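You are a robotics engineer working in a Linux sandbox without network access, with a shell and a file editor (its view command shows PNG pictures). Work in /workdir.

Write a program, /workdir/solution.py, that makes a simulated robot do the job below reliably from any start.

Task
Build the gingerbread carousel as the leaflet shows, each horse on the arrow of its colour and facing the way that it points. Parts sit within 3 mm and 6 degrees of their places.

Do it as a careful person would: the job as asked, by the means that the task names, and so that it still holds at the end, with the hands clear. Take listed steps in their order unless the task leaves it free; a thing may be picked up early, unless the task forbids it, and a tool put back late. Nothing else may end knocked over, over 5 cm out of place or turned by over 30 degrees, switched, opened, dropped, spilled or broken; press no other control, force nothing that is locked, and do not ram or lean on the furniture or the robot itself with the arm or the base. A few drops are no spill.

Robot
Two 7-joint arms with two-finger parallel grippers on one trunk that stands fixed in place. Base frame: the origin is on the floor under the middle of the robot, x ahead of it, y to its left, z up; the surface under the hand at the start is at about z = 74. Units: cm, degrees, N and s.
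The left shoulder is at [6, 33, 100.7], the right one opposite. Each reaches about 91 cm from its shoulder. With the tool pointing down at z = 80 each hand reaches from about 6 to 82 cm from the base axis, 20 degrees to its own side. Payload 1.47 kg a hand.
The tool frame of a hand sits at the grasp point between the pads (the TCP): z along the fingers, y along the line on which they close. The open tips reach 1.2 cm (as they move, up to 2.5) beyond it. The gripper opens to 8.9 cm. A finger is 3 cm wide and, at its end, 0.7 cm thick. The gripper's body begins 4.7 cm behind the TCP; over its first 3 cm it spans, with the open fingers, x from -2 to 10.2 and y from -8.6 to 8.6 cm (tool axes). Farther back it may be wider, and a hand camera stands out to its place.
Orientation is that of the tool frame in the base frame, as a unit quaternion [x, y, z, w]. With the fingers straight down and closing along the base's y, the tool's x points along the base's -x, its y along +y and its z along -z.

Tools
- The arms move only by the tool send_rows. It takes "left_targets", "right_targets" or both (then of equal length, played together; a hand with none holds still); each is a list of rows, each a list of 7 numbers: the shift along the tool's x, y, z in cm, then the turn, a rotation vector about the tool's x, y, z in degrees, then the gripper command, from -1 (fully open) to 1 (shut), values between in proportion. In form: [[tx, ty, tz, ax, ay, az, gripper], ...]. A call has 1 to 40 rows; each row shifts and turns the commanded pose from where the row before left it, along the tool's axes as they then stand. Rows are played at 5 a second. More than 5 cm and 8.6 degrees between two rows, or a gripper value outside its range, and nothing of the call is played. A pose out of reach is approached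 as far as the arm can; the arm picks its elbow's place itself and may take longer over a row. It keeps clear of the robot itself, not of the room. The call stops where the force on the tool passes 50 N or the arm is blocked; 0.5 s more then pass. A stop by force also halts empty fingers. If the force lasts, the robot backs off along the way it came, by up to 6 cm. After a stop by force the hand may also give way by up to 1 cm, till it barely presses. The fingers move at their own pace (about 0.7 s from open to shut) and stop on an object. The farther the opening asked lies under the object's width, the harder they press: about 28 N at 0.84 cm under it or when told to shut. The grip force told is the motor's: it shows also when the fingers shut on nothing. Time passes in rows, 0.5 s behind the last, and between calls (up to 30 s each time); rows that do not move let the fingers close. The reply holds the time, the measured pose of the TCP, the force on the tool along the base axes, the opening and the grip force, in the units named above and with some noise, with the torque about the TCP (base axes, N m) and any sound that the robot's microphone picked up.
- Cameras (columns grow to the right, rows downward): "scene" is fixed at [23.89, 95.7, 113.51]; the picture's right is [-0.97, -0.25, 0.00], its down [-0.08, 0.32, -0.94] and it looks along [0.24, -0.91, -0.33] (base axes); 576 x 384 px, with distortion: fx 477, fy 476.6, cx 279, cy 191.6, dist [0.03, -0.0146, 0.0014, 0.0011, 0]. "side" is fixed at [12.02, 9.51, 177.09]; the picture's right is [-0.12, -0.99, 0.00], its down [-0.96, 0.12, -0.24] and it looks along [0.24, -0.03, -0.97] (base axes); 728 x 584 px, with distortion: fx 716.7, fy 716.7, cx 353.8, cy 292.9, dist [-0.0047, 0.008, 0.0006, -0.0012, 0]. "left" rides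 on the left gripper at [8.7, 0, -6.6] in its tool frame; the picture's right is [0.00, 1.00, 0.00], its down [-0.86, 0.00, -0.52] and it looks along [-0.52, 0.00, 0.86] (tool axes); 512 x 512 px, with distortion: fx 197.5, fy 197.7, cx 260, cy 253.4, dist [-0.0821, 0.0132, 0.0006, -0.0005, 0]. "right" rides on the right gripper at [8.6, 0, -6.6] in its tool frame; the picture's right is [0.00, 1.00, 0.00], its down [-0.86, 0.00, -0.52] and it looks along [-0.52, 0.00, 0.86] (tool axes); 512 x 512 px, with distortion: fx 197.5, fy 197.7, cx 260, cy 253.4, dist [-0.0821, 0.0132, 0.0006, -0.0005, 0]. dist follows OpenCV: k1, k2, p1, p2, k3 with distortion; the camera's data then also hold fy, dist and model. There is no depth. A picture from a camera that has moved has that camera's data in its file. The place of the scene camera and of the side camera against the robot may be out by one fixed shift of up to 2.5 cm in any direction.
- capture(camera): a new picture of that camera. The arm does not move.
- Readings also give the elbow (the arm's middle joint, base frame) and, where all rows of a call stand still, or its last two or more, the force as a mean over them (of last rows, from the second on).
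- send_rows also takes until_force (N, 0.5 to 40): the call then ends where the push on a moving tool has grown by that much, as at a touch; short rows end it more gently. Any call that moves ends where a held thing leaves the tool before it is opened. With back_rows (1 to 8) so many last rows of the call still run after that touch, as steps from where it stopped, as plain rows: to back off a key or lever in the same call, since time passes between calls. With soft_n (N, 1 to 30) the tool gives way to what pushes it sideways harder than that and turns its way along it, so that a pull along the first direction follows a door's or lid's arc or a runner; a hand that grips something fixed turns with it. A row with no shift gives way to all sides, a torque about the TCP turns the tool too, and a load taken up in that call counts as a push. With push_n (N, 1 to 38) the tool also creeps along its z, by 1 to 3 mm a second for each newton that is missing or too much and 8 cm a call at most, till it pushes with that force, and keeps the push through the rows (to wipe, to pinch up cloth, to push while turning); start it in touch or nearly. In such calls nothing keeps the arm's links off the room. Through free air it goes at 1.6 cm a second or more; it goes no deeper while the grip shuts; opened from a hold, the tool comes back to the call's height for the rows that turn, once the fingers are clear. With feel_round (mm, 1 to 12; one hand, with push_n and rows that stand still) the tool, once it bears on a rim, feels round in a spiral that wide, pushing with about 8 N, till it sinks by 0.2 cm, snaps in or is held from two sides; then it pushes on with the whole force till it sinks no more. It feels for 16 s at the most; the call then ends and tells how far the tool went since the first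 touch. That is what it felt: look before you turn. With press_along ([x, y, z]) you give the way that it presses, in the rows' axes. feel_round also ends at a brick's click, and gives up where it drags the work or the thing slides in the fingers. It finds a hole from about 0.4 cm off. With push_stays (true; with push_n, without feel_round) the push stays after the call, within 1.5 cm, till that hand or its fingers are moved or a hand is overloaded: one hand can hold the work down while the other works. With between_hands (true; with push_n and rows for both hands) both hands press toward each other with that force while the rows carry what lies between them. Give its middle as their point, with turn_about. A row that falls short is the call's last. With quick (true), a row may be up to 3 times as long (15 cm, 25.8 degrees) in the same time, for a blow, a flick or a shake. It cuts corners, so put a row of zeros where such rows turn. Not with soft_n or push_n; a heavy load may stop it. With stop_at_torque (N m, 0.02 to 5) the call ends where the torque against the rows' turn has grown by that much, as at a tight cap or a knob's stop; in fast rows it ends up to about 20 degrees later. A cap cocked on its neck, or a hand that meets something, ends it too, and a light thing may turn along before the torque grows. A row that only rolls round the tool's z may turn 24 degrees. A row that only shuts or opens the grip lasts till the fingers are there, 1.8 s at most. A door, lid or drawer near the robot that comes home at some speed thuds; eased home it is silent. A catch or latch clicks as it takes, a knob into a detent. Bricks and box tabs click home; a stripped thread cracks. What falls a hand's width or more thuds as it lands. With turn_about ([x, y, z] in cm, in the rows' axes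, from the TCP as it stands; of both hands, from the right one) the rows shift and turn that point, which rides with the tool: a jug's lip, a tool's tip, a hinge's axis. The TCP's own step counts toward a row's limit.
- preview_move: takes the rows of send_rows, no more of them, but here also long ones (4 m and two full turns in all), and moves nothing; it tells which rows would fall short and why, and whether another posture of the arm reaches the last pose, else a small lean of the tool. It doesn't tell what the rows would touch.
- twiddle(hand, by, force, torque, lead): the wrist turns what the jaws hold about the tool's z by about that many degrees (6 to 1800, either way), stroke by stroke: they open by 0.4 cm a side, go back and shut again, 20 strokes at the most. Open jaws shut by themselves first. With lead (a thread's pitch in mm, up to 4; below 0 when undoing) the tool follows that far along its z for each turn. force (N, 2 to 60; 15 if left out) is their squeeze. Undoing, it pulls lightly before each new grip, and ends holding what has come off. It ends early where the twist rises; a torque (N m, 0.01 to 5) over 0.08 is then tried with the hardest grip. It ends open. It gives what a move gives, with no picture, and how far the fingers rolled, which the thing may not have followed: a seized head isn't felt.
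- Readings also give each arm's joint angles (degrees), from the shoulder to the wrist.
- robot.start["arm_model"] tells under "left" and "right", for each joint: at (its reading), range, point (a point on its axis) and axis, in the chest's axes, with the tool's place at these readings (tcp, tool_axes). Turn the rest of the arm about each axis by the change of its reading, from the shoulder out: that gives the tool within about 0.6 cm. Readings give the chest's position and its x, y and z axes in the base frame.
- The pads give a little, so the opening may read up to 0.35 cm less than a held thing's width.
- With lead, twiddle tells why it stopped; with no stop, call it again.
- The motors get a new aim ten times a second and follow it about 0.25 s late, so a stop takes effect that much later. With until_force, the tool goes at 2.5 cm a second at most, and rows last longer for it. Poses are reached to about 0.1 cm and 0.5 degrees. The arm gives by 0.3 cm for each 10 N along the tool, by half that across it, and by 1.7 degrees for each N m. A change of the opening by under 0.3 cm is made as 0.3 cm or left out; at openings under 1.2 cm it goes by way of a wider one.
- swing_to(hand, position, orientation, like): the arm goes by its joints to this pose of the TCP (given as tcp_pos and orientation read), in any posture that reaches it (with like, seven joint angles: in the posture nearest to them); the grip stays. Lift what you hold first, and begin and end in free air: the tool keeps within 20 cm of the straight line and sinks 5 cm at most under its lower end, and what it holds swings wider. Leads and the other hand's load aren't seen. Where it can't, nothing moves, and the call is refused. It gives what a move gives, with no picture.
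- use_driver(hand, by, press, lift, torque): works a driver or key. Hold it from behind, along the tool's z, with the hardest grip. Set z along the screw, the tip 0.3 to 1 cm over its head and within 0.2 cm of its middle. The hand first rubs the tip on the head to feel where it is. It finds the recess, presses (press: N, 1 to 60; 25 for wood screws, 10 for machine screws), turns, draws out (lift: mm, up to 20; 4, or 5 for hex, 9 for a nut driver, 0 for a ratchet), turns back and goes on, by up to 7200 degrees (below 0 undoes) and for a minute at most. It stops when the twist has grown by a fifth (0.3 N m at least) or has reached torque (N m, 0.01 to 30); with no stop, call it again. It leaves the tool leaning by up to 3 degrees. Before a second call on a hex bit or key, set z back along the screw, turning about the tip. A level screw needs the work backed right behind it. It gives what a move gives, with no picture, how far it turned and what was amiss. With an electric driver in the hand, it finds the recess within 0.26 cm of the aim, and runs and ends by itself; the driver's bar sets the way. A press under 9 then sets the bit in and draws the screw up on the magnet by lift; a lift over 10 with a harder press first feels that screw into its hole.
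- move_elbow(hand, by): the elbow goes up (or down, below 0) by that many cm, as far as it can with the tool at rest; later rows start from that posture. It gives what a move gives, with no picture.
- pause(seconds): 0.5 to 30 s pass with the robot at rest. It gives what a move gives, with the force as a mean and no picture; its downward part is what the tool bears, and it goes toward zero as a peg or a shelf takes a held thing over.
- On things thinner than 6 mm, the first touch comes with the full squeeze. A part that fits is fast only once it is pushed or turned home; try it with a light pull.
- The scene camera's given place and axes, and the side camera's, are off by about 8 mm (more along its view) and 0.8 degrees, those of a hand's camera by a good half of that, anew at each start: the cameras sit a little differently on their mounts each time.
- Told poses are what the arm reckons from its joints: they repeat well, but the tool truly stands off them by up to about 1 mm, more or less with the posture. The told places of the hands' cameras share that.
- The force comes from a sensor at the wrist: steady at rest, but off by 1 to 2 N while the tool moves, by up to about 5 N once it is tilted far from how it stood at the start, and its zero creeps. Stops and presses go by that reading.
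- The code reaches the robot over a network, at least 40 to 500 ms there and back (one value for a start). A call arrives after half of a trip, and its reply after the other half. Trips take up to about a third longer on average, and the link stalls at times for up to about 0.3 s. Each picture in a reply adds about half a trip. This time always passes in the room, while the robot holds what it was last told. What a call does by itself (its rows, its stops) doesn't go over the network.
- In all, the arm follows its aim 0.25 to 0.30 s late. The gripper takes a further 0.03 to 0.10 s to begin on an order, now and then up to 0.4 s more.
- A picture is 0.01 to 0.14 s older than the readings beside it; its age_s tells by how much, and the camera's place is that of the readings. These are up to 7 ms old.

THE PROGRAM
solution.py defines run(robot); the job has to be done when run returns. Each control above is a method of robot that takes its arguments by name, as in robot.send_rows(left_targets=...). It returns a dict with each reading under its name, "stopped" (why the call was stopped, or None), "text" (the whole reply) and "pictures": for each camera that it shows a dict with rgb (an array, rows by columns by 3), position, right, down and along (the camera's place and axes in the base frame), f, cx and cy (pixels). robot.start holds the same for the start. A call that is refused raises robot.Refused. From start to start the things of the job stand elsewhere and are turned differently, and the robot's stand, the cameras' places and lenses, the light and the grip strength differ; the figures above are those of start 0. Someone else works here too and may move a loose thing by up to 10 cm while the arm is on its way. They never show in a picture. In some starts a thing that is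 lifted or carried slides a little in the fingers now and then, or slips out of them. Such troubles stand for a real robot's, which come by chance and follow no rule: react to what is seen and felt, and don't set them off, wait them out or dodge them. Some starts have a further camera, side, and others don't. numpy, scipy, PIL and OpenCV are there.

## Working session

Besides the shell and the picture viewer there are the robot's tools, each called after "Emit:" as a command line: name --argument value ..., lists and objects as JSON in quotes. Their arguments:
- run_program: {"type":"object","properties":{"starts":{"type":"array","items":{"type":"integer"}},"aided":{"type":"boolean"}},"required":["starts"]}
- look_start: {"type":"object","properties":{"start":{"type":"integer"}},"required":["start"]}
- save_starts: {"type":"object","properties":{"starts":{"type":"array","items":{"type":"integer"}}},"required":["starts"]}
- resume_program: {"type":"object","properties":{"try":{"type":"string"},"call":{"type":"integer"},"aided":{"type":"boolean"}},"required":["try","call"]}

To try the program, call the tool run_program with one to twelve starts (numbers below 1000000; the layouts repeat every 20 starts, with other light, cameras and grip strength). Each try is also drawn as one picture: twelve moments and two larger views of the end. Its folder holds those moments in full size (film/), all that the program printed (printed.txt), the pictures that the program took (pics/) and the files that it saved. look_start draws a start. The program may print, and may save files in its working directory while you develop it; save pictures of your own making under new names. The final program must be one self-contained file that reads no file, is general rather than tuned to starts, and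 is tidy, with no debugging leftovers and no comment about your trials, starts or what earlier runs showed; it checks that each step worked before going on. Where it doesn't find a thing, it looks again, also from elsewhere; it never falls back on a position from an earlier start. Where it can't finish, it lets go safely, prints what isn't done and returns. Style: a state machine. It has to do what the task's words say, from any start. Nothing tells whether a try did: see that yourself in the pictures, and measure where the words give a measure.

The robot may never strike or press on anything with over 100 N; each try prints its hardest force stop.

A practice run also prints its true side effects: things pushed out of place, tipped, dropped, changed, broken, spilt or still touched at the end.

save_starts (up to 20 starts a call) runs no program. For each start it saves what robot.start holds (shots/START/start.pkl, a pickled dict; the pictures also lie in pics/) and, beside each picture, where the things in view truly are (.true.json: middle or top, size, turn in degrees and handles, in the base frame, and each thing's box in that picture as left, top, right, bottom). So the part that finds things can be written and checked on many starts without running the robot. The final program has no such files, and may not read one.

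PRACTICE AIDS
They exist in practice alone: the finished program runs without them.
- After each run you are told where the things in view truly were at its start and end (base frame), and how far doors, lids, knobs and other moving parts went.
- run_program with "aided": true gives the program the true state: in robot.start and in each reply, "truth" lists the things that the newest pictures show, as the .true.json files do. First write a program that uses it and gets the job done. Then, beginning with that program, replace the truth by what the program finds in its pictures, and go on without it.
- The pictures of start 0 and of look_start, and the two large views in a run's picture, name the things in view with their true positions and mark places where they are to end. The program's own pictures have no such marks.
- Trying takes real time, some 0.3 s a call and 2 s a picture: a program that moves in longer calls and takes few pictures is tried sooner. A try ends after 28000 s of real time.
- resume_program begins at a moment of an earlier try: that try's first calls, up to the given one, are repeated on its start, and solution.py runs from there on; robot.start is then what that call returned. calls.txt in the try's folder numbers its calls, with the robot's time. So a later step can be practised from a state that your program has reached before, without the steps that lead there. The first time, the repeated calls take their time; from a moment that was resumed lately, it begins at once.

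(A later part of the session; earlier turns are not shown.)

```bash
        self.pick = kind.grip_pose(part.pose, self.pick_yaw, self.lean)
        return self.take

    def miss_part(self):
        """The part isn't as it was seen. If that keeps happening, it may no longer stand upright on its level."""
        part = self.part
        if part.tries > 2 or part.last is not None:
            part.last = part.pose[:3, 3]
        part.pose = None

    def close_on_part(self):
        """Goes down to the grip and shuts the jaws. False if something is in the way or nothing is there."""
        arm, part = self.arm, self.part
        reached = arm.lower(self.pick, 0.5 if part.last is None else 0.2, 4 if part.last is None else 3)
        if not reached and arm.tool[2, 3] < self.pick[2, 3] + 0.6:
            reached = arm.move((raised(arm.aim, 0.2), 0.2))
        if not (reached and arm.pinch(self.jaws)):
            arm.grip(self.jaws.clear)
            if part.tries > 1:
                self.miss_part()
            return False
        self.grasp = inverse(arm.tool) @ part.pose
        self.grasp[1, 3] -= apply(self.grasp, (0, 0, part.kind.waist))[1]
        part.pose = None
        return True

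    def take(self):
        return self.carry if self.close_on_part() else self.choose

    def holds(self):
        return self.arm.squeeze > 0.7

    def over_seat(self, height):
        """The tool's pose that holds the part at this height over the mouth of its seat."""
        tool = pointing_down((0, 0, 0), self.place_yaw, self.lean)
        mouth = raised(self.base @ self.part.seat, self.part.kind.sinks + height)
        return shifted(tool, (mouth - tool @ self.grasp)[:3, 3])

    def carry(self):
        """Lifts the part and takes it to where the camera sees its seat, with room under it for a slide in the fingers."""
        arm, kind = self.arm, self.part.kind
        start, goal = arm.aim, self.over_seat(2.5)
        if kind.name == 'roof':
            goal = raised(goal @ pose((-12, 0, 0)), 3)
        points, way = self.obstacles(), goal[:2, 3] - start[:2, 3]
        along = np.clip((points[:, :2] - start[:2, 3]) @ way / (way @ way + 0.01), 0, 1)
        aside = np.linalg.norm(points[:, :2] - start[:2, 3] - along[:, None] * way, axis=1)
        hangs = max(kind.hold + 1.5, kind.height + 2 if kind.racked else 0)
        height = max(points[aside < kind.radius + 3.5, 2].max(initial=0) + hangs, goal[2, 3], start[2, 3] + kind.racked + 2,
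                     points[aside < 13, 2].max(initial=0) - 1 + min(abs(self.lean), 30) / 8)
        axis = (arm.tool @ self.grasp)[:3, 2]
        drawn = shifted(start, (axis if axis[2] > 0.7 else np.array([0, 0, 1])) * (kind.sinks + 0.4))
        first, last = at_height(drawn, height), at_height(goal, height)
        arm.move((drawn, 0.5), (first, 2), *arm.level_way(first, last, 2))
        if self.holds():
            arm.lower(goal, 0.5, 3)
        self.misses = 0
        return self.line_up if self.holds() else self.lost

    # ---- seating a part

    def measure_grasp(self, view, others=()):
        """Measures how the part sits in the fingers: it may have slid along its axis or pivoted between the pads."""
        kind = self.part.kind
        squeezed = view.tool @ np.diag([1, self.arm.opening / kind.jaws.widest if kind.soft else 1, 1, 1])
        pivot = view.tool @ pose((0, 0, 1.2)) @ turn('y', np.degrees(np.arctan2(-self.grasp[0, 2], -self.grasp[2, 2])))
        guess, sway = squeezed @ self.grasp, kind.sway if self.jaws is kind.jaws else 14

        def fit_near(T, sideways):
            return Fit([view], kind.fine, T, (sideways, 0.05, 0.3, 0.4, 2 if sway else 0.5, 1.5), others, pivot)

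        def search(slide, aside, pitch):
            changes = lattice(span(aside, 0.1), [0], span(0.5, 0.1), [0], span(sway, pitch), [0])
            return best_pose([view], kind.fine, shifted(guess, slide * pivot[:3, 2]), changes, others, pivot)

        slides = np.arange(-0.5, min(kind.height - kind.tips, 4.2), 1.0)
        trials = sorted((search(slide, 0, 1) for slide in slides), key=lambda trial: -trial[1])
        moved = max((fit_near(T, 0.06) for T, _ in trials[:2]), key=lambda fit: fit.met)
        kept = Fit([view], kind.fine, guess, (0.05, 0.05, 0.04, 0.4, 0.5, 1.5), others, pivot)
        fit = moved if moved.met > 1.08 * kept.met + 3 else kept
        if fit.support < 0.45:
            moved = fit_near(max((search(slide, 1.5, 3) for slide in slides), key=lambda trial: trial[1])[0], 0.3)
            fit = moved if moved.support > 0.5 else fit
        grasp = inverse(squeezed) @ fit.pose
        self.grasp = pose(grasp[:3, 3], Rotation.from_matrix(grasp[:3, :3]))
        view.others.append((kind.model, fit.pose))
        return fit.support

    def line_up(self):
        """Measures the held part and its seat in one picture."""
        arm = self.arm
        view = arm.look()
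        if self.measure_grasp(view) < 0.45 and not self.holds():
            return self.lost
        self.seat = self.seat_in(view)
        if self.seat is None:
            self.misses += 1
            if self.misses > 3:
                raise Mishap('the carousel was not found')
            arm.move((arm.within_reach(raised(arm.aim, 3)), 1.5))
            return self.line_up
        if apart(self.entry(), arm.aim) > 1 or self.miss()[2] < 1:
            height = arm.aim[2, 3] + max(0, 1.5 - self.miss()[2])
            arm.move((at_height(arm.aim, height), 0.5), (at_height(self.entry(), height), 1.5))
        self.misses = 0
        return self.enter

    def entry(self):
        """The tool's pose that holds the part upright at the mouth of its seat."""
        kind, yaw = self.part.kind, yaw_of(self.arm.tool @ self.grasp)
        if kind.symmetry:
            yaw += (yaw_of(self.seat) - yaw + kind.symmetry / 2) % kind.symmetry - kind.symmetry / 2
        return upright(self.seat[:3, 3] + (0, 0, kind.sinks), yaw) @ inverse(self.grasp)

    def miss(self):
        """Where the held part's origin is, from the middle of its seat's mouth."""
        return (self.arm.tool @ self.grasp)[:3, 3] - self.seat[:3, 3] - (0, 0, self.part.kind.sinks)

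    def enter(self):
        """Lowers the part a little way into its seat, and looks whether the rim has held it back.

        After a miss the next try goes a little to the side.
        """
        arm, kind = self.arm, self.part.kind
        radius, angle = 0.14 * np.ceil(self.misses / 4), np.pi / 2 * self.misses + np.pi / 4 * (self.misses > 4)
        target = np.array([radius * np.cos(angle), radius * np.sin(angle), 0.3])
        start = shifted(self.entry(), target)
        if self.misses:
            arm.move((raised(arm.aim, 1.2 - min(0, self.miss()[2])), 0.5), (raised(start, 0.9), 0.5))
        free = self.holds() and arm.lower(raised(start, 0.2), 0.35, 2.5)
        for _ in range(4):
            free = free and self.holds() and arm.lower(shifted(arm.aim, (target - self.miss()) * [0.8, 0.8, 1]), 0.12, 2.5)
            if np.linalg.norm((target - self.miss())[:2]) < 0.06:
                break
        free = free and self.holds() and arm.lower(raised(arm.aim, -0.6 - self.miss()[2]), 0.07, 2.5)
        support = self.measure_grasp(arm.look(), [(self.base_model[:1], self.base)] + self.shapes())
        highest = self.miss()[2] + kind.mate * np.sin(np.radians(tilt_of(arm.tool @ self.grasp)))
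        if free and highest < -0.28 and support > 0.45:
            return self.sink
        if not self.holds() or (self.miss()[2] < 0.3 - kind.sinks and support > 0.45):
            return self.release
        self.misses += 1
        if self.misses > 8:
            raise Mishap(f'the {kind.name} would not go into its seat')
        return self.enter

    def sink(self):
        arm, kind = self.arm, self.part.kind
        room = lowest_tip(arm.tool, arm.opening) - self.seat[2, 3] - kind.floor - 0.1
        arm.lower(raised(arm.aim, -min(self.miss()[2] + kind.sinks - 0.05, room)), 0.1, 2.5)
        return self.release

    def let_go(self):
        """Opens the jaws and lifts them off the part."""
        arm, part = self.arm, self.part
        T = arm.tool @ self.grasp
        if not part.kind.symmetry:
            part.seat = upright(part.seat[:3, 3], yaw_of(T) - yaw_of(self.base))
        arm.grip(self.jaws.clear)
        arm.move((at_height(arm.aim, max(apply(T, part.kind.points)[:, 2].max() + 4, arm.aim[2, 3] + 2)), 1.2))
        self.grasp = None
        return T

    def release(self):
        self.let_go()
        self.part.placed = True
        return self.check

    def check(self):
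        part = self.part
        if self.is_seated(self.arm.look()):
            return self.choose
        part.placed, part.last = False, (self.base @ part.seat)[:3, 3]
        return self.search

    # ---- a part that has strayed

    def lost(self):
        print(f'The {self.part.kind.name} has left the fingers.')
        self.part.last = self.let_go()[:3, 3]
        return self.search

    def search(self):
        """Looks for the part round the place where it last was, and then all over the table."""
        part, views = self.part, []
        if part.last is not None:
            below = np.append(part.last[:2], self.base[2, 3])
            views = self.views_round(below, self.free_height() - below[2])
            if apart(pose(below), self.base @ part.seat) < 4 and sum(map(self.is_seated, views)) > 1:
                part.placed = True
                return self.choose
            part.pose = self.hunt(views)
        for turn_of_hand in (0, 90, -90):
            for arm in sorted(self.arms, key=lambda arm: arm is not self.arm):
                if part.pose is None:
                    self.use(arm)
                    views += self.overview(turn_of_hand)
                    self.spot(views[-2:])
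                    if part.pose is not None:
                        return self.choose
            if part.pose is None:
                part.pose = self.hunt(views)
            if part.pose is not None:
                return self.inspect
        raise Mishap(f'the {part.kind.name} was not found')

    def inspect(self):
        """Measures a strayed part from close by."""
        part, kind = self.part, self.part.kind
        points = apply(part.pose, kind.points)
        part.last = middle = (points.min(0) + points.max(0)) / 2
        views = self.views_round(middle, points[:, 2].max() - middle[2] + 6)
        T = self.hunt(views, middle)
        if T is None:
            part.pose, part.tries = None, part.tries + 2
            if part.tries > 10:
                raise Mishap(f'the {kind.name} could not be measured')
            return self.search
        others = [(self.base_model[:1], self.base)] + self.shapes(but=part)
        middle = pose((0, 0, kind.height / 2))
        T = Fit(views, kind.fine, with_spin(views, kind, T, others), slack(0.2, 0.2, 3, 8), others, T @ middle).pose
        part.pose = levelled(T @ middle, (1, 2) if kind.flat else (2,)) @ inverse(middle)
        return self.choose

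    def fallen_grips(self, T, points):
        """The grips on the present part as it lies at T: (cost, arm, tool's pose, jaws, lean that stands the part up).

        The hand leans toward the part's top. The last entry is None if the hand can't lean back far enough.
        """
        kind, grips = self.part.kind, []
        by_edges = kind.flat and abs(T[2, 0]) < abs(T[2, 1])
        ahead = unit(np.cross(T[:3, 0 if by_edges else 1], (0, 0, 1)) if kind.flat else T[:3, 2] * [1, 1, 0])
        ahead *= np.sign(ahead @ T[:3, 2])
        tilt, jaws = np.degrees(np.arctan2(ahead @ T[:3, 2], T[2, 2])), kind.edge_jaws if by_edges else kind.jaws
        corner = apply(T, (0, 0, kind.waist)) - (0, 0, min(kind.girth - 0.12, 1.1))
        for side in (1, -1):
            for lean in (-55, -35, -20, 0, 20, 35):
                tool = corner_grip(corner, np.degrees(np.arctan2(*(side * ahead)[1::-1])), lean, jaws)
                back = np.clip(lean - side * tilt, *LEANS)
                back = back if abs(lean - side * tilt - back) <= (kind.rights or 3) else None
                grips += [(self.cost(arm, tool, jaws, points) + (8 if back is None else 0), arm, tool, jaws, back) for arm in self.arms]
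        return sorted(grips, key=lambda grip: grip[0])

    def resting(self, tool, grasp, place):
        """The tool, shifted so that the part in it comes to rest over a place on the board."""
        points = apply(tool @ grasp, self.part.kind.points)
        lowest = min(points[:, 2].min(), lowest_tip(tool, 1) - 0.12)
        return shifted(tool, place - (*(points.min(0) + points.max(0))[:2] / 2, lowest))

    def set_downs(self, arm, tool, jaws, back, points):
        """Where a grip on a fallen part may set it down, upright or else lying better: (cost, tool's pose)."""
        kind, grasp, options = self.part.kind, inverse(tool) @ self.part.pose, []
        if back is not None and kind.rights is None:
            seats = [self.base @ self.part.seat @ turn('z', yaw) @ inverse(grasp) for yaw in (0, 180)]
            return [(self.cost(arm, seat, jaws, points), seat) for seat in seats]
        places, things = apply(self.board, BOARD_PLACES), self.obstacles(but=self.part)
        room = np.array([np.min(np.linalg.norm(things[:, :2] - place[:2], axis=1) - 0.3 * np.minimum(things[:, 2] - place[2], 13))
                         for place in places])
        reach = np.linalg.norm(places[:, :2] - arm.shoulder[:2, 3], axis=1)
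        worth = np.minimum(room, 5) - np.maximum(abs(reach - 45) - 8, 0) / 5 - np.linalg.norm(places - tool[:3, 3], axis=1) / 40
        for _ in range(5):
            place = places[worth.argmax()]
            worth[np.linalg.norm(places - place, axis=1) < 6] = -np.inf
            for yaw in range(0, 360, 30):
                put = self.resting(pointing_down(place, yaw, pitch_of(tool) if back is None else back), grasp, place)
                lying = apply(put @ grasp, np.linspace((0, 0, 0), (0, 0, kind.height), 5))
                gap = np.linalg.norm(things[:, None, :2] - lying[:, :2], axis=2).min() - kind.radius
                cost = self.cost(arm, put, jaws, points) + 8 * max(0, 2 - gap)
                if back is None and cost < 15:
                    cost += self.fallen_grips(put @ grasp, points)[0][0]
                options.append((cost, put))
        return options

    def plan_righting(self):
        """Chooses a grip on a fallen part and the place to set it down."""
        points, best = self.surroundings(), None
        grips = self.fallen_grips(self.part.pose, points)
        for price, arm, tool, jaws, back in [grip for grip in grips if grip[0] < 32 and grip[1].reaches(grip[2])][:4]:
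            if best and price > best[0]:
                break
            options = sorted(self.set_downs(arm, tool, jaws, back, points), key=lambda option: option[0])
            cost, put = next((option for option in options[:6] if arm.reaches(option[1])), (np.inf, None))
            if price + cost < (best[0] if best else 55):
                best = price + cost, arm, tool, jaws, back, put
        if best is None or self.part.kind.name == 'roof':
            raise Mishap(f'the {self.part.kind.name} lies where it cannot be picked up')
        _, arm, self.pick, self.jaws, self.lean, self.put = best
        self.use(arm)
        return self.pick_up

    def pick_up(self):
        arm, part, kind = self.arm, self.part, self.part.kind
        self.travel(self.pick)
        arm.asked = self.jaws.clear
        over = raised(self.pick, apply(part.pose, kind.points)[:, 2].max() + 0.8 - lowest_tip(self.pick, arm.asked))
        arm.move((at_height(over, max(over[2, 3], self.free_height() - 4)), 2.5), (over, 1.5))
        part.last = self.pick[:3, 3]
        if not self.close_on_part():
            part.pose = None
            return self.search
        arm.move((raised(arm.aim, 1), 0.3), (raised(arm.aim, 3), 1))
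        if not self.holds():
            return self.lost
        view = arm.look()
        fit = Fit([view], kind.fine, view.tool @ self.grasp, (0.1, 0.1, 0.1, 3, 2, 3), pivot=view.tool @ pose((0, 0, 2)))
        if fit.support > 0.5:
            self.grasp = inverse(view.tool) @ fit.pose
        self.place_yaw = yaw_of(self.put)
        return self.carry if self.lean is not None and kind.rights is None else self.set_down

    def set_down(self):
        """Turns the part that was picked up and puts it on a free place of the board."""
        arm, part, kind = self.arm, self.part, self.part.kind
        height = self.free_height() + max(0, kind.waist - 2)
        arm.move((arm.within_reach(at_height(arm.aim, height)), 2))
        arm.swing(arm.within_reach(at_height(self.put, height)))
        arm.move((at_height(self.put, height - 4), 2), (raised(self.put, 3), 1.5))
        if not self.holds():
            return self.lost
        self.measure_grasp(arm.look())
        T = arm.tool @ self.grasp
        tool = levelled(T, (2,), 12) @ inverse(self.grasp) if self.lean is not None else arm.aim
        put = self.resting(tool, self.grasp, np.append(apply(T, kind.points).mean(0)[:2], self.board[2, 3] + BOARD))
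        arm.move((raised(put, 1), 0.7))
        arm.lower(put, 0.1, 2.5)
        T = self.let_go()
        part.last = T[:3, 3]
        if self.lean is None:
            part.pose = T
            return self.inspect
        part.pose = upright((*T[:2, 3], self.board[2, 3] + BOARD), yaw_of(T))
        return self.choose

    # ---- the end

    def finish(self):
        for arm in self.arms:
            self.park(arm)

    def give_up(self):
        """Lays a held part down where it was taken, and takes the hands away."""
        print('Not done:', ', '.join(part.kind.name for part in self.parts if not part.placed) or 'the carousel')
        arm = self.arm
        if self.grasp is not None:
            first, last = (at_height(T, self.free_height() + self.part.kind.hold - 3) for T in (arm.aim, self.pick))
            arm.move((raised(arm.aim, 2), 0.5), (first, 2), *arm.level_way(first, last, 2))
            arm.lower(self.pick, 0.4, 3)
            self.let_go()
        return self.finish if self.base is not None else None


def list_parts(colours):
    """The parts in the leaflet's order."""
    seats = [(horse_kind(colour), raised(slot, -1.6)) for colour, slot in zip(colours, SLOTS)]
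    seats += [(KINDS['column'], pose((0, 0, -1.6)))] + [(KINDS['stick'], raised(HOLES[k], -1.6)) for k in (1, 2, 0, 3, 4)]
    seats += [(KINDS['roof'], pose((0, 0, 8.0)))] + [(KINDS['gumdrop'], raised(hole, 8.85)) for hole in HOLES]
    seats += [(KINDS['cone'], pose((0, 0, 8.85))), (KINDS['star'], upright((0, 0, 12.85), 90))]
    return [Part(kind, seat) for kind, seat in seats]


def calibration_stations(arm, base):
    """Poses of the tool from which its camera sees the base from different sides and distances."""
    inward, heading, stations = unit((arm.shoulder - base)[:3, 3] * [1, 1, 0]), arm.heading(base), []
    for yaw, pitch, roll, back, height in ((120, 0, 0, 6, 26.6), (50, 0, 25, 6, 26.6), (0, -12, 0, 12, 29.6),
                                           (-50, 0, -25, 6, 26.6), (-160, 25, 0, 0, 26.6)):
        tool = pointing_down((0, 0, 0), heading + arm.sign * yaw, pitch, -arm.sign * roll)
        sight = apply(tool, (-0.25, 0, 0.97))
        stations.append(shifted(tool, base[:3, 3] + sight * height / sight[2] - apply(tool, CAMERA) + back * inward))
    return stations + [pointing_down(base[:3, 3] + (0, 0, 8), heading + arm.sign * yaw) @ pose((-2, 0, 0)) for yaw in (-110, 50)]


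def run(robot):
    Job(robot).run()
E
python - <<'E'
from ed import *
sub('src/a_head.py',('''def yaw_of(T):''','''def at_height(T, height):
    return raised(T, height - T[2, 3])


def levelled(T, axes, within=5):
    """T, turned so that one of the given axes is plumb, if it nearly is."""
    for axis in T[:3, axes].T:
        if abs(axis[2]) > np.cos(np.radians(within)):
            return pose(T[:3, 3], Rotation.from_rotvec(np.cross(axis, (0, 0, np.sign(axis[2])))) * Rotation.from_matrix(T[:3, :3]))
    return T


def yaw_of(T):'''),
('''def lathe(profile''','''def inner_points(model, colour, count=50):
    """Points spread through a model's pieces of one colour."""
    random, pieces = np.random.default_rng(0), [piece for piece in model if piece.colour == colour]
    sizes, points = np.array([piece.radius ** 2 for piece in pieces]), []
    for piece in random.choice(pieces, count, p=sizes / sizes.sum()):
        a, b = random.choice(piece.points, 2)
        point = a + random.beta(0.4, 0.4) * (b - a)
        points.append(point - 0.12 * unit(point - piece.centre + 1e-6))
    return np.array(points)


def lathe(profile'''))
sub('src/d_motion.py',('''def joint_chain(model, angles):''','''def lowest_tip(tool, opening):
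    """The height of the fingertips' lowest edge."""
    return apply(tool, box((-1.5, 1.5), [0], [finger_reach(opening)]))[:, 2].min()


def corner_grip(place, yaw, lean, jaws):
    """The tool's pose with the fingertips as low as place and the pads beside it; if it leans, their lower corners."""
    tool = pointing_down((0, 0, 0), yaw, lean)
    pad = apply(tool, (np.clip(lean / 30, -1, 1), 0, finger_reach(jaws.widest) - 0.5))
    return shifted(tool, np.subtract(place, (*pad[:2], lowest_tip(tool, jaws.widest))))


def hand_clearance(tool, opening, points):
    """The least gap between points and the room that the hand sweeps as it comes down to this pose."""
    tip, half, leans = finger_reach(opening), opening / 2, tilt_of(tool) > 1
    blocks = [(-1.55, 1.55, half + 0.75, tip), (-1, 1, half + 1.5, tip - 0.8), (-1.4, 1.4, half + 3.3, tip - 4.2),
              (-1.4, 1.4, 5.8 + 0.32 * opening, tip - 5.3), (-3, 3.5, 5.9, -4.7), (-6, 6, 6, -7.3), (3, 10.6, 2.6, -5.8),
              (-9, 9, 9, -20)]
    points = points[np.linalg.norm(points[:, :2] - apply(tool, (0, 0, -12))[:2], axis=1) < (24 if leans else 13)]
    x, y, z = apply(inverse(tool), np.vstack([points - (0, 0, up) for up in range(0, 14 if leans else 1, 2)])).T
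    return min(np.max([back - x, x - front, abs(y) - side, z - low], axis=0).min(initial=9) for back, front, side, low in blocks)


def joint_chain(model, angles):'''),
('''        self.mount, self.cast = np.eye(4), None
        self.offset, self.eye_offset = np.zeros(3), np.zeros(3)     # what the told places of the TCP and the camera lack
        self.aim = self.tool
        self.asked = FULL_OPENING
''','''        self.asked = FULL_OPENING
        self.forget()

    def forget(self):
        """Goes back to the told poses of the TCP and the camera."""
        self.mount, self.cast = np.eye(4), None
        self.offset, self.eye_offset = np.zeros(3), np.zeros(3)     # what the told places of the TCP and the camera lack
        self.aim = self.tool
'''))
between('src/d_motion.py','    def farthest(self, height):','    def level_way(','''    def reaches(self, goal):
        """Whether the joints have a posture for the pose, also somewhat higher up."""
        for T in (goal, raised(goal, 12)):
            _, place, axes = joint_chain(self.model, self.posture(T))
            if np.linalg.norm(place + self.chest - T[:3, 3]) > 0.3 or abs(axes - T[:3, :3]).max() > 0.02:
                return False
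        return True

    def within_reach(self, T):
        """T, or the nearest place at its height that the wrist reaches."""
        *way, up = apply(T, (0, 0, -WRIST)) - self.shoulder[:3, 3]
        reach, farthest = np.hypot(*way), 7.6 + np.sqrt(max(63 ** 2 - up ** 2, 0))
        return shifted(T, np.array([*way, 0]) * (np.clip(reach, 22, farthest) / reach - 1))

''')
sub('devrun.py',("job.list_parts(S['colours'])","job.parts=list_parts(S['colours'])"),
("'part','base_model','cur')","'part','base_model','cur','views','racks','jaws')"),
("    return dict(d=d,","    return dict(d=d,racks=[(k.name,p) for k,p in job.racks],edge=job.part is not None and job.jaws is not None and job.jaws is job.part.kind.edge_jaws,"),
("    job.arm=job.arms[S['arm']];","""    kinds={p.kind.name:p.kind for p in job.parts}
    if 'racks' in S: job.racks=[(kinds[k],p) for k,p in S['racks']]
    else: job.board=job.base; job.racks=[(p.kind,p.pose[:3,3]) for p in job.parts if p.kind.racked and p.pose is not None]
    if S['part'] is not None: k=job.parts[S['part']].kind; job.jaws=k.edge_jaws if S.get('edge') else k.jaws
    job.arm=job.arms[S['arm']];"""),
("if name=='choose' and job.part is not None and hasattr(job,'pick_yaw'):","if name=='plan_righting' and job.put is not None: extra=f'{job.arm.side} pick {job.pick[:3,3]} y{yaw_of(job.pick):.0f} p{pitch_of(job.pick):.0f} put {job.put[:3,3]} y{yaw_of(job.put):.0f} p{pitch_of(job.put):.0f} {job.lean}'\n            if name in('inspect','set_down') and job.part.pose is not None: extra=f'mid {apply(job.part.pose,(0,0,job.part.kind.height/2))} axis {job.part.pose[:3,2]} y {job.part.pose[:3,1]}'\n            if name=='choose' and nxt==job.approach:"))
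E
cat > t.py <<'E'
from lib import *
exec(open('devrun.py').read())
class R: 
    start=pickle.load(open('shots/4/start.pkl','rb')); Refused=Exception
S=pickle.load(open(f'runs/029_start24/states.pkl','rb')); out=[]
print([k for k in S if k[1]=='choose'])
for k,s in S.items():
    if k[1]!='choose': continue
    r=R(); r.start=dict(R.start); job=restore(r,s); job.part=next((p for p in job.parts if not p.placed),None)
    if k[0]==46: racks=job.racks
    job.racks=racks
    if job.part is None or job.part.pose is None: continue
    t=time.time(); c=min(job.plans(0),key=lambda p:p[0]); out.append(f'{job.part.kind.name[:7]} {c[0]:.1f} {c[1].side[0]} {c[2]:.0f} {c[3]:.0f}')
print(out)
for run_ in ('029_start24','030_start25','030_start26','024_start23'):
    L=[p for p in log(run_) if p['tag'].startswith('calib')]
    for P in (L[:7],L[9:16]):
        fits=[]
        for p in P:
            v=View(p); f=Fit([v],base_model(ARROW_COLOURS),p['fits'][0]['pose'],(1,1,1,2,2,2)); fits.append((v,f))
        print(run_,[round(f.support,2) for v,f in fits],calibrate(fits,L[0]['ctx']['base'])[2], calibrate(fits,L[0]['ctx']['base'])[1][:3,3])
E
python t.py; grep "^== choose" runs/029_start24/trace.txt | sed 's/.*cpu [0-9.]* //' | tr '\n' ';'
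```

```text
[(46, 'choose'), (68, 'choose'), (88, 'choose'), (109, 'choose'), (129, 'choose'), (149, 'choose'), (171, 'choose'), (190, 'choose'), (211, 'choose'), (231, 'choose'), (250, 'choose'), (269, 'choose'), (291, 'choose'), (312, 'choose'), (333, 'choose'), (354, 'choose'), (377, 'choose'), (399, 'choose'), (426, 'choose'), (445, 'choose')]
['yellow  4.5 r 0 306', 'purple  4.4 r 0 -162', 'pink ho 1.2 r 1 90', 'blue ho 1.3 r 0 -18', 'green h 2.5 r 0 54', 'column 1.3 l 331 331', 'stick 2.9 l 300 330', 'stick 1.4 r 45 45', 'stick 3.8 r 45 30', 'stick 1.1 r 45 30', 'stick 1.0 r 0 30', 'roof 1.5 l 0 0', 'gumdrop 6.7 l 180 330', 'gumdrop 1.1 l 285 330', 'gumdrop 1.1 l 255 330', 'gumdrop 1.1 l 300 315', 'gumdrop 1.4 r 60 30', 'cone 1.2 l 345 330', 'star 2.0 l 0 271']
029_start24 [0.97, 0.96, 0.97, 0.96, 0.95, 0.36, 0.38] 8.779493990506772 [53.547  2.846 78.526]
029_start24 [0.96, 0.96, 0.97, 0.96, 0.95, 0.99, 0.98] 0.8060090531489779 [53.685  2.966 78.31 ]
030_start25 [0.94, 0.92, 0.95, 0.94, 0.94, 0.97, 0.96] 0.5302975703050856 [48.453 10.331 78.519]
030_start25 [0.93, 0.94, 0.96, 0.93, 0.94, 0.96, 0.96] 0.500194311883264 [48.456 10.464 78.424]
030_start26 [0.93, 0.93, 0.95, 0.92, 0.91, 0.96, 0.96] 0.6803838473948336 [48.499  7.913 78.429]
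030_start26 [0.96, 0.97, 0.97, 0.94, 0.96, 0.98, 0.97] 0.5812314652397663 [48.519  7.874 78.375]
024_start23 [0.97, 0.96, 0.96, 0.96, 0.95, 0.98, 0.98] 0.5327278951461177 [43.3   17.214 78.496]
024_start23 [0.96, 0.95, 0.97, 0.95, 0.94, 0.97, 0.97] 0.6752893918952608 [43.211 17.233 78.36 ]
yellow horse right 0 306 lean 0;purple horse right 0 -162 lean 0;pink horse right 1 90 lean 0;blue horse right 0 -18 lean 0;green horse right 0 54 lean 0;column left 331 331 lean 0;stick left 300 330 lean 0;stick right 45 45 lean 0;stick right 45 30 lean 0;stick right 45 30 lean 0;stick right 0 30 lean 0;roof left 0 0 lean 0;gumdrop left 180 330 lean 0;gumdrop left 285 330 lean 0;gumdrop left 255 330 lean 0;gumdrop left 300 315 lean 0;gumdrop right 60 30 lean 0;cone left 345 330 lean 0;star left 0 271 lean 0;;
```

```bash
cd /workdir && ls && wc -l src/*.py && cat mk.sh && cat src/a_head.py
```

```text
a.txt
b.txt
ba0.py
ba1.py
cal0.pkl
cal1.pkl
cal8.pkl
dev.py
devrun.py
devx.py
e1.py
e2.py
e3.py
e4.py
e5.py
e6.py
e7.py
e8.py
e9.py
ed.py
lib.py
mk.sh
pics
runs
shape.py
shots
sm.sh
solution.py
src
src_v6
src_v7
src_v8
start0
t.py
t2.py
tr.sh
util.py
v
x1.py
xlib.py
  185 src/a_head.py
  104 src/b_models.py
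  332 src/c_vision.py
  215 src/d_motion.py
  814 src/e_job.py
 1650 total
# sh mk.sh [run n state [extra.py]]
cd /workdir; cat src/*.py dev.py devrun.py > solution.py
if [ -n "$2" ]; then python -c "
import pickle,zlib,base64
S=pickle.load(open('runs/$1/states.pkl','rb'))[$2,'$3']
print('STATE=',base64.b64encode(zlib.compress(pickle.dumps(S))))" >> solution.py; fi
[ -f extra.py ] && cat extra.py >> solution.py
python -c "import ast;ast.parse(open('solution.py').read())"
"""Builds the gingerbread carousel.

Each hand camera is first calibrated on the carousel's base. Every part is then found by its
colours, measured by fitting a solid model to the edges in the pictures, gripped lightly, measured
again in the fingers and lowered into its seat under a force guard. Units: cm, degrees, N.
"""
from collections import namedtuple

import cv2
import numpy as np
from scipy.ndimage import gaussian_filter1d, map_coordinates
from scipy.optimize import least_squares
from scipy.spatial import ConvexHull
from scipy.spatial.transform import Rotation


# ---------------------------------------------------------------------------------- geometry

def pose(place=(0, 0, 0), rotation=None):
    """A 4 x 4 rigid transform."""
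    T = np.eye(4)
    T[:3, 3] = place
    if rotation is not None:
        T[:3, :3] = rotation.as_matrix()
    return T


def turn(axes, *angles):
    return pose(rotation=Rotation.from_euler(axes, angles if len(angles) > 1 else angles[0], degrees=True))


def upright(place, yaw=0.0):
    return pose(place) @ turn('z', yaw)


def pointing_down(place, yaw, pitch=0.0, roll=0.0):
    """A tool pose with the fingers down and the camera's side toward yaw."""
    return upright(place, yaw) @ turn('XYX', 180, -pitch, roll)


def step(six):
    """The transform of a shift (cm) and a rotation vector (degrees)."""
    return pose(six[:3], Rotation.from_rotvec(six[3:], degrees=True))


def unstep(T):
    return np.r_[T[:3, 3], Rotation.from_matrix(T[:3, :3]).as_rotvec(degrees=True)]


def inverse(T):
    return np.linalg.inv(T)


def apply(T, points):
    return np.asarray(points, float) @ T[:3, :3].T + T[:3, 3]


def shifted(T, by):
    return pose(by) @ T


def raised(T, by):
    return shifted(T, (0, 0, by))


def at_height(T, height):
    return raised(T, height - T[2, 3])


def levelled(T, axes, within=5):
    """T, turned so that one of the given axes is plumb, if it nearly is."""
    for axis in T[:3, axes].T:
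        if abs(axis[2]) > np.cos(np.radians(within)):
            return pose(T[:3, 3], Rotation.from_rotvec(np.cross(axis, (0, 0, np.sign(axis[2])))) * Rotation.from_matrix(T[:3, :3]))
    return T


def yaw_of(T):
    return np.degrees(np.arctan2(T[1, 0], T[0, 0]))


def pitch_of(tool):
    """How far a tool leans toward its camera's side."""
    return -np.degrees(np.arcsin(tool[2, 0]))


def tilt_of(T):
    return np.degrees(np.arccos(min(1.0, abs(T[2, 2]))))


def wrap(angle):
    return (angle + 180) % 360 - 180


def apart(A, B):
    """The level distance between two poses."""
    return np.linalg.norm(A[:2, 3] - B[:2, 3])


def unit(vectors):
    return vectors / np.linalg.norm(vectors, axis=-1, keepdims=True)


def lattice(*axes):
    return np.stack(np.meshgrid(*axes, indexing='ij'), -1).reshape(-1, len(axes))


def span(reach, pitch):
    count = int(round(reach / pitch))
    return np.arange(-count, count + 1) * pitch


class Solid:
    """A convex piece of a model. Its colour may be None (any); a mute piece only hides others."""

    def __init__(self, colour, points, mute=False):
        hull = ConvexHull(points)
        facet, corner = np.nonzero(hull.neighbors > np.arange(len(hull.neighbors))[:, None])
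        self.colour, self.mute = colour, mute
        self.points = hull.points[hull.vertices]
        self.centre = self.points.mean(0)
        self.radius = np.linalg.norm(self.points - self.centre, axis=1).max()
        self.facets = hull.equations
        self.planes = np.unique(hull.equations.round(6), axis=0)
        self.sides = np.c_[facet, hull.neighbors[facet, corner]]
        self.ends = hull.points[hull.simplices[facet[:, None], (corner[:, None] + [1, 2]) % 3]]

    def outline(self, eye, spacing):
        """Points along the silhouette seen from eye, and the outward directions across the view."""
        facing = self.facets[:, :3] @ eye + self.facets[:, 3] > 0
        ends = self.ends[facing[self.sides[:, 0]] != facing[self.sides[:, 1]]]
        if not len(ends):
            return np.zeros((0, 3)), np.zeros((0, 3))
        across = np.cross(ends[:, 1] - ends[:, 0], unit(ends.mean(1) - eye))
        lengths = np.linalg.norm(across, axis=1)
        total = np.cumsum(lengths)
        marks = np.arange(spacing / 2, total[-1], spacing)
        which = np.searchsorted(total, marks)
        share = ((total[which] - marks) / lengths[which])[:, None]
        points = ends[which, 0] * share + ends[which, 1] * (1 - share)
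        outward = unit(across[which])
        return points, outward * np.sign(np.sum(outward * (points - self.centre), 1))[:, None]

    def ranges(self, eye, rays):
        """How far each ray from eye runs till it meets the piece (inf if it misses)."""
        ranges = np.full(len(rays), np.inf)
        near = np.linalg.norm(np.cross(rays, self.centre - eye), axis=1) < self.radius
        slope = rays[near] @ self.planes[:, :3].T + 1e-12
        crossing = -(self.planes[:, :3] @ eye + self.planes[:, 3]) / slope
        enter = np.where(slope < 0, crossing, 0).max(1, initial=0)
        leave = np.where(slope > 0, crossing, np.inf).min(1)
        ranges[near] = np.where(enter < leave, enter, np.inf)
        return ranges


def inner_points(model, colour, count=50):
    """Points spread through a model's pieces of one colour."""
    random, pieces = np.random.default_rng(0), [piece for piece in model if piece.colour == colour]
    sizes, points = np.array([piece.radius ** 2 for piece in pieces]), []
    for piece in random.choice(pieces, count, p=sizes / sizes.sum()):
        a, b = random.choice(piece.points, 2)
        point = a + random.beta(0.4, 0.4) * (b - a)
        points.append(point - 0.12 * unit(point - piece.centre + 1e-6))
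    return np.array(points)


def lathe(profile, at=(0, 0), sides=32):
    """The corners of a body of revolution with the given (radius, height) profile."""
    angles = (np.arange(sides) + 0.5) * 2 * np.pi / sides
    return [(at[0] + r * np.cos(a), at[1] + r * np.sin(a), z) for r, z in profile for a in angles]


def disc(radius, low, high, at=(0, 0), sides=32):
    return lathe([(radius, low), (radius, high)], at, sides)


def slab(outline, thickness):
    """The corners of an upright plate with the given (x, z) outline."""
    return [(x, y, z) for x, z in outline for y in (-thickness / 2, thickness / 2)]


def box(xs, ys, zs):
    return lattice(xs, ys, zs)
```

```bash
cd /workdir && cat src/b_models.py
```

```text
# ---------------------------------------------------------------------------- the kit's parts

ARROW_COLOURS = ('yellow', 'purple', 'pink', 'blue', 'green')
HOLES = [turn('z', 72 * k) @ pose((7.8, 0, 0)) for k in range(5)]
SLOTS = [turn('z', 72 * k + 36) @ upright((6.4, 0, 0), 90) for k in range(5)]


def base_model(colours):
    """The base, with its origin in the middle of its top."""
    model = [Solid('brown', disc(9.4, -1.5, 0), mute=True), Solid(None, disc(1.84, 0, 0.002))]
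    for hole, slot, colour in zip(HOLES, SLOTS, colours):
        head = [(x, y, z) for x, y in ((1.8, -1.5), (1.8, 1.5), (3.22, 0)) for z in (0, 0.066)]
        model += [Solid('dark', disc(0.52, 0, 0.002, hole[:2, 3], 16)),
                  Solid(colour, apply(slot, box((-1.92, 1.8), (-1.11, 1.11), (0, 0.066)))),
                  Solid(colour, apply(slot, head)),
                  Solid('dark', apply(slot, box((-1.53, 1.53), (-0.43, 0.43), (0.066, 0.068))))]
    return model


def horse_model(colour):
    """A horse that faces +x, with its origin under the middle of its foot."""
    dough = [
        [(-1.3, 0), (1.3, 0), (1.48, 0.2), (1.48, 1.93), (-1.48, 1.93), (-1.48, 0.2)],
        [(-1.46, 1.93), (-0.95, 1.93), (-0.76, 3.0), (-1.43, 2.73)],
        [(-1.43, 2.73), (-0.76, 3.0), (-1.83, 3.53)],
        [(0.61, 1.93), (1.22, 1.93), (1.22, 3.0), (0.61, 3.0)],
        [(1.75, 2.43), (2.02, 2.55), (1.88, 3.5), (1.55, 3.7), (1.55, 3.03)],
        [(-0.76, 3.0), (-0.1, 2.88), (1.55, 3.03), (1.55, 4.24), (-1.52, 4.24), (-1.83, 3.53)],
        [(-2.5, 3.0), (-2.35, 2.96), (-1.83, 3.53), (-1.52, 4.24), (-2.11, 4.38), (-2.5, 3.66)],
        [(0.47, 4.24), (1.55, 4.24), (1.88, 5.57), (1.73, 6.0), (1.48, 5.8), (0.8, 5.2)],
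        [(1.55, 4.65), (2.36, 4.26), (2.51, 4.6), (2.25, 5.12), (1.88, 5.57), (1.5, 5.2)]]
    icing = [[(-1.11, 4.4), (0.45, 4.38), (0.43, 4.26), (-1.1, 4.26)],
             [(-1.1, 4.26), (0.43, 4.26), (0.3, 3.48), (-0.4, 3.15), (-1.01, 3.46)],
             [(0.45, 4.55), (0.8, 4.48), (1.07, 5.03), (0.72, 5.43)],
             [(1.07, 5.03), (1.55, 5.46), (1.42, 5.85), (0.72, 5.43)]]
    return [Solid('brown', slab(part, 0.8)) for part in dough] + [Solid(colour, slab(part, 0.9)) for part in icing]


def star_model():
    """The star in the x-z plane, with its origin at the end of its pin."""
    corners = [((0.83 if k % 2 else 1.67) * np.sin(k * np.pi / 5), 3.6 + (0.83 if k % 2 else 1.67) * np.cos(k * np.pi / 5))
               for k in range(10)]
    rays = [[corners[k - 1], corners[k], corners[k + 1], (0, 3.6)] for k in range(0, 10, 2)]
    return [Solid('yellow', slab(ray, 0.8)) for ray in rays] + [Solid(None, lathe([(0.13, 0), (0.26, 0.15), (0.26, 2.8)], sides=12))]


def piping(start, end):
    """A line of white icing on the roof, between two (radius, angle) places."""
    a, b = (radius * np.array([np.cos(np.radians(angle)), np.sin(np.radians(angle))]) for radius, angle in (start, end))
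    side = 0.1 * unit(b - a)[::-1] * [1, -1]
    return Solid('white', [(*corner, z) for corner in (a - side, a + side, b - side, b + side) for z in (0.85, 0.99)])


def roof_model():
    """The roof, with its origin in the middle of its underside."""
    model = [Solid('brown', disc(9.5, 0, 0.85, sides=72)), Solid('brown', disc(2.0, 0.85, 2.45)), Solid(None, disc(0.7, 2.45, 2.452))]
    model += [Solid(None, disc(0.65, 0.85, 0.852, hole[:2, 3], 20)) for hole in HOLES]
    model += [piping((3.0, angle), (6.18, angle)) for angle in range(0, 360, 72)]
    return model + [piping((9.21, angle), (8.9, angle + half)) for angle in range(0, 360, 18) for half in (-9, 9)]


def column_model():
    model = [Solid('tan', lathe([(1.68, 0), (1.8, 0.15), (1.8, 2.55)]))]
    for ring in 2.68 + 1.53 * np.arange(5):
        model += [Solid('white', disc(1.91, ring - 0.125, ring + 0.125)), Solid('tan', disc(1.8, ring + 0.125, min(ring + 1.405, 9.6)))]
    return model + [Solid('tan', lathe([(0.55, 9.6), (0.55, 10.3), (0.3, 10.8)], sides=16))]


def stripe_patch(start, first):
    """An eighth of a turn of a stick's red spiral, which rises by 4.5 cm a turn from the angle start."""
    return Solid('red', [apply(turn('z', start + angle), (0.503, 0, np.clip(angle / 80 + side, 0.15, 11.45)))
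                         for angle in first + np.array([0, 22.5, 45]) for side in (-0.38, 0.38)])


STICK = [Solid('candy', lathe([(0.35, 0), (0.5, 0.15), (0.5, 11.45), (0.35, 11.6)], sides=16))]
STRIPED_STICK = STICK + [stripe_patch(start, first) for start in (0, 180) for first in np.arange(11.25, 900, 45)]
GUMDROP = [Solid('green', lathe([(1.11, 0), (1.11, 1.2), (0.87, 1.85), (0.4, 2.14), (0.05, 2.19)]))]
CONE = [Solid('tan', lathe([(2.6, 0), (2.6, 1.5), (2.43, 2.2), (0.7, 5.6)])), Solid('dark', disc(0.28, 5.6, 5.602, sides=12))]
STAR, ROOF, COLUMN = star_model(), roof_model(), column_model()

# Plainer shapes for the search, in the colours that the parts blur to from afar.
PLAIN_STICK = [Solid('striped', disc(0.49, 0, 11.6, sides=12))]
PLAIN_COLUMN = [Solid('wafer', disc(1.85, 0, 9.6))]
PLAIN_ROOF = [Solid('brown', disc(8.9, 0.75, 0.85)), Solid('brown', disc(2.0, 0.85, 2.45))]
PLAIN_ROOF += [Solid('white', disc(0.65, 0.85, 0.852, hole[:2, 3], 12)) for hole in HOLES]


def finger_reach(opening):
    """How far the fingertips lie beyond the TCP."""
    return float(np.interp(opening, [1, 4, 7, 8.9], [2.5, 2.3, 1.85, 1.2]))


def hand_model(opening):
    """The gripper and its camera in the tool frame."""
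    tip, half = finger_reach(opening), opening / 2
    model = [box((-3, 3.4), (-5.8, 5.8), (-20, -5.2)), box((-6, -3), (-2, 2), (-14, -7.3))]
    for side in (-1, 1):
        link = [(half + 0.2, tip - 4), (half + 1.5, tip - 4), (5.8 + 0.32 * opening, tip - 6.5), (5.8, -5.5), (1.2, -5.5)]
        model += [box((-1.52, 1.52), (side * half, side * (half + 0.72)), (tip - 3.9, tip)),
                  box((-0.95, 0.95), (side * half, side * (half + 1.45)), (tip - 4.2, tip - 0.8)),
                  [(x, side * y, z) for x in (-1.35, 1.35) for y, z in link]]
    return [Solid('dark', points) for points in model]
```

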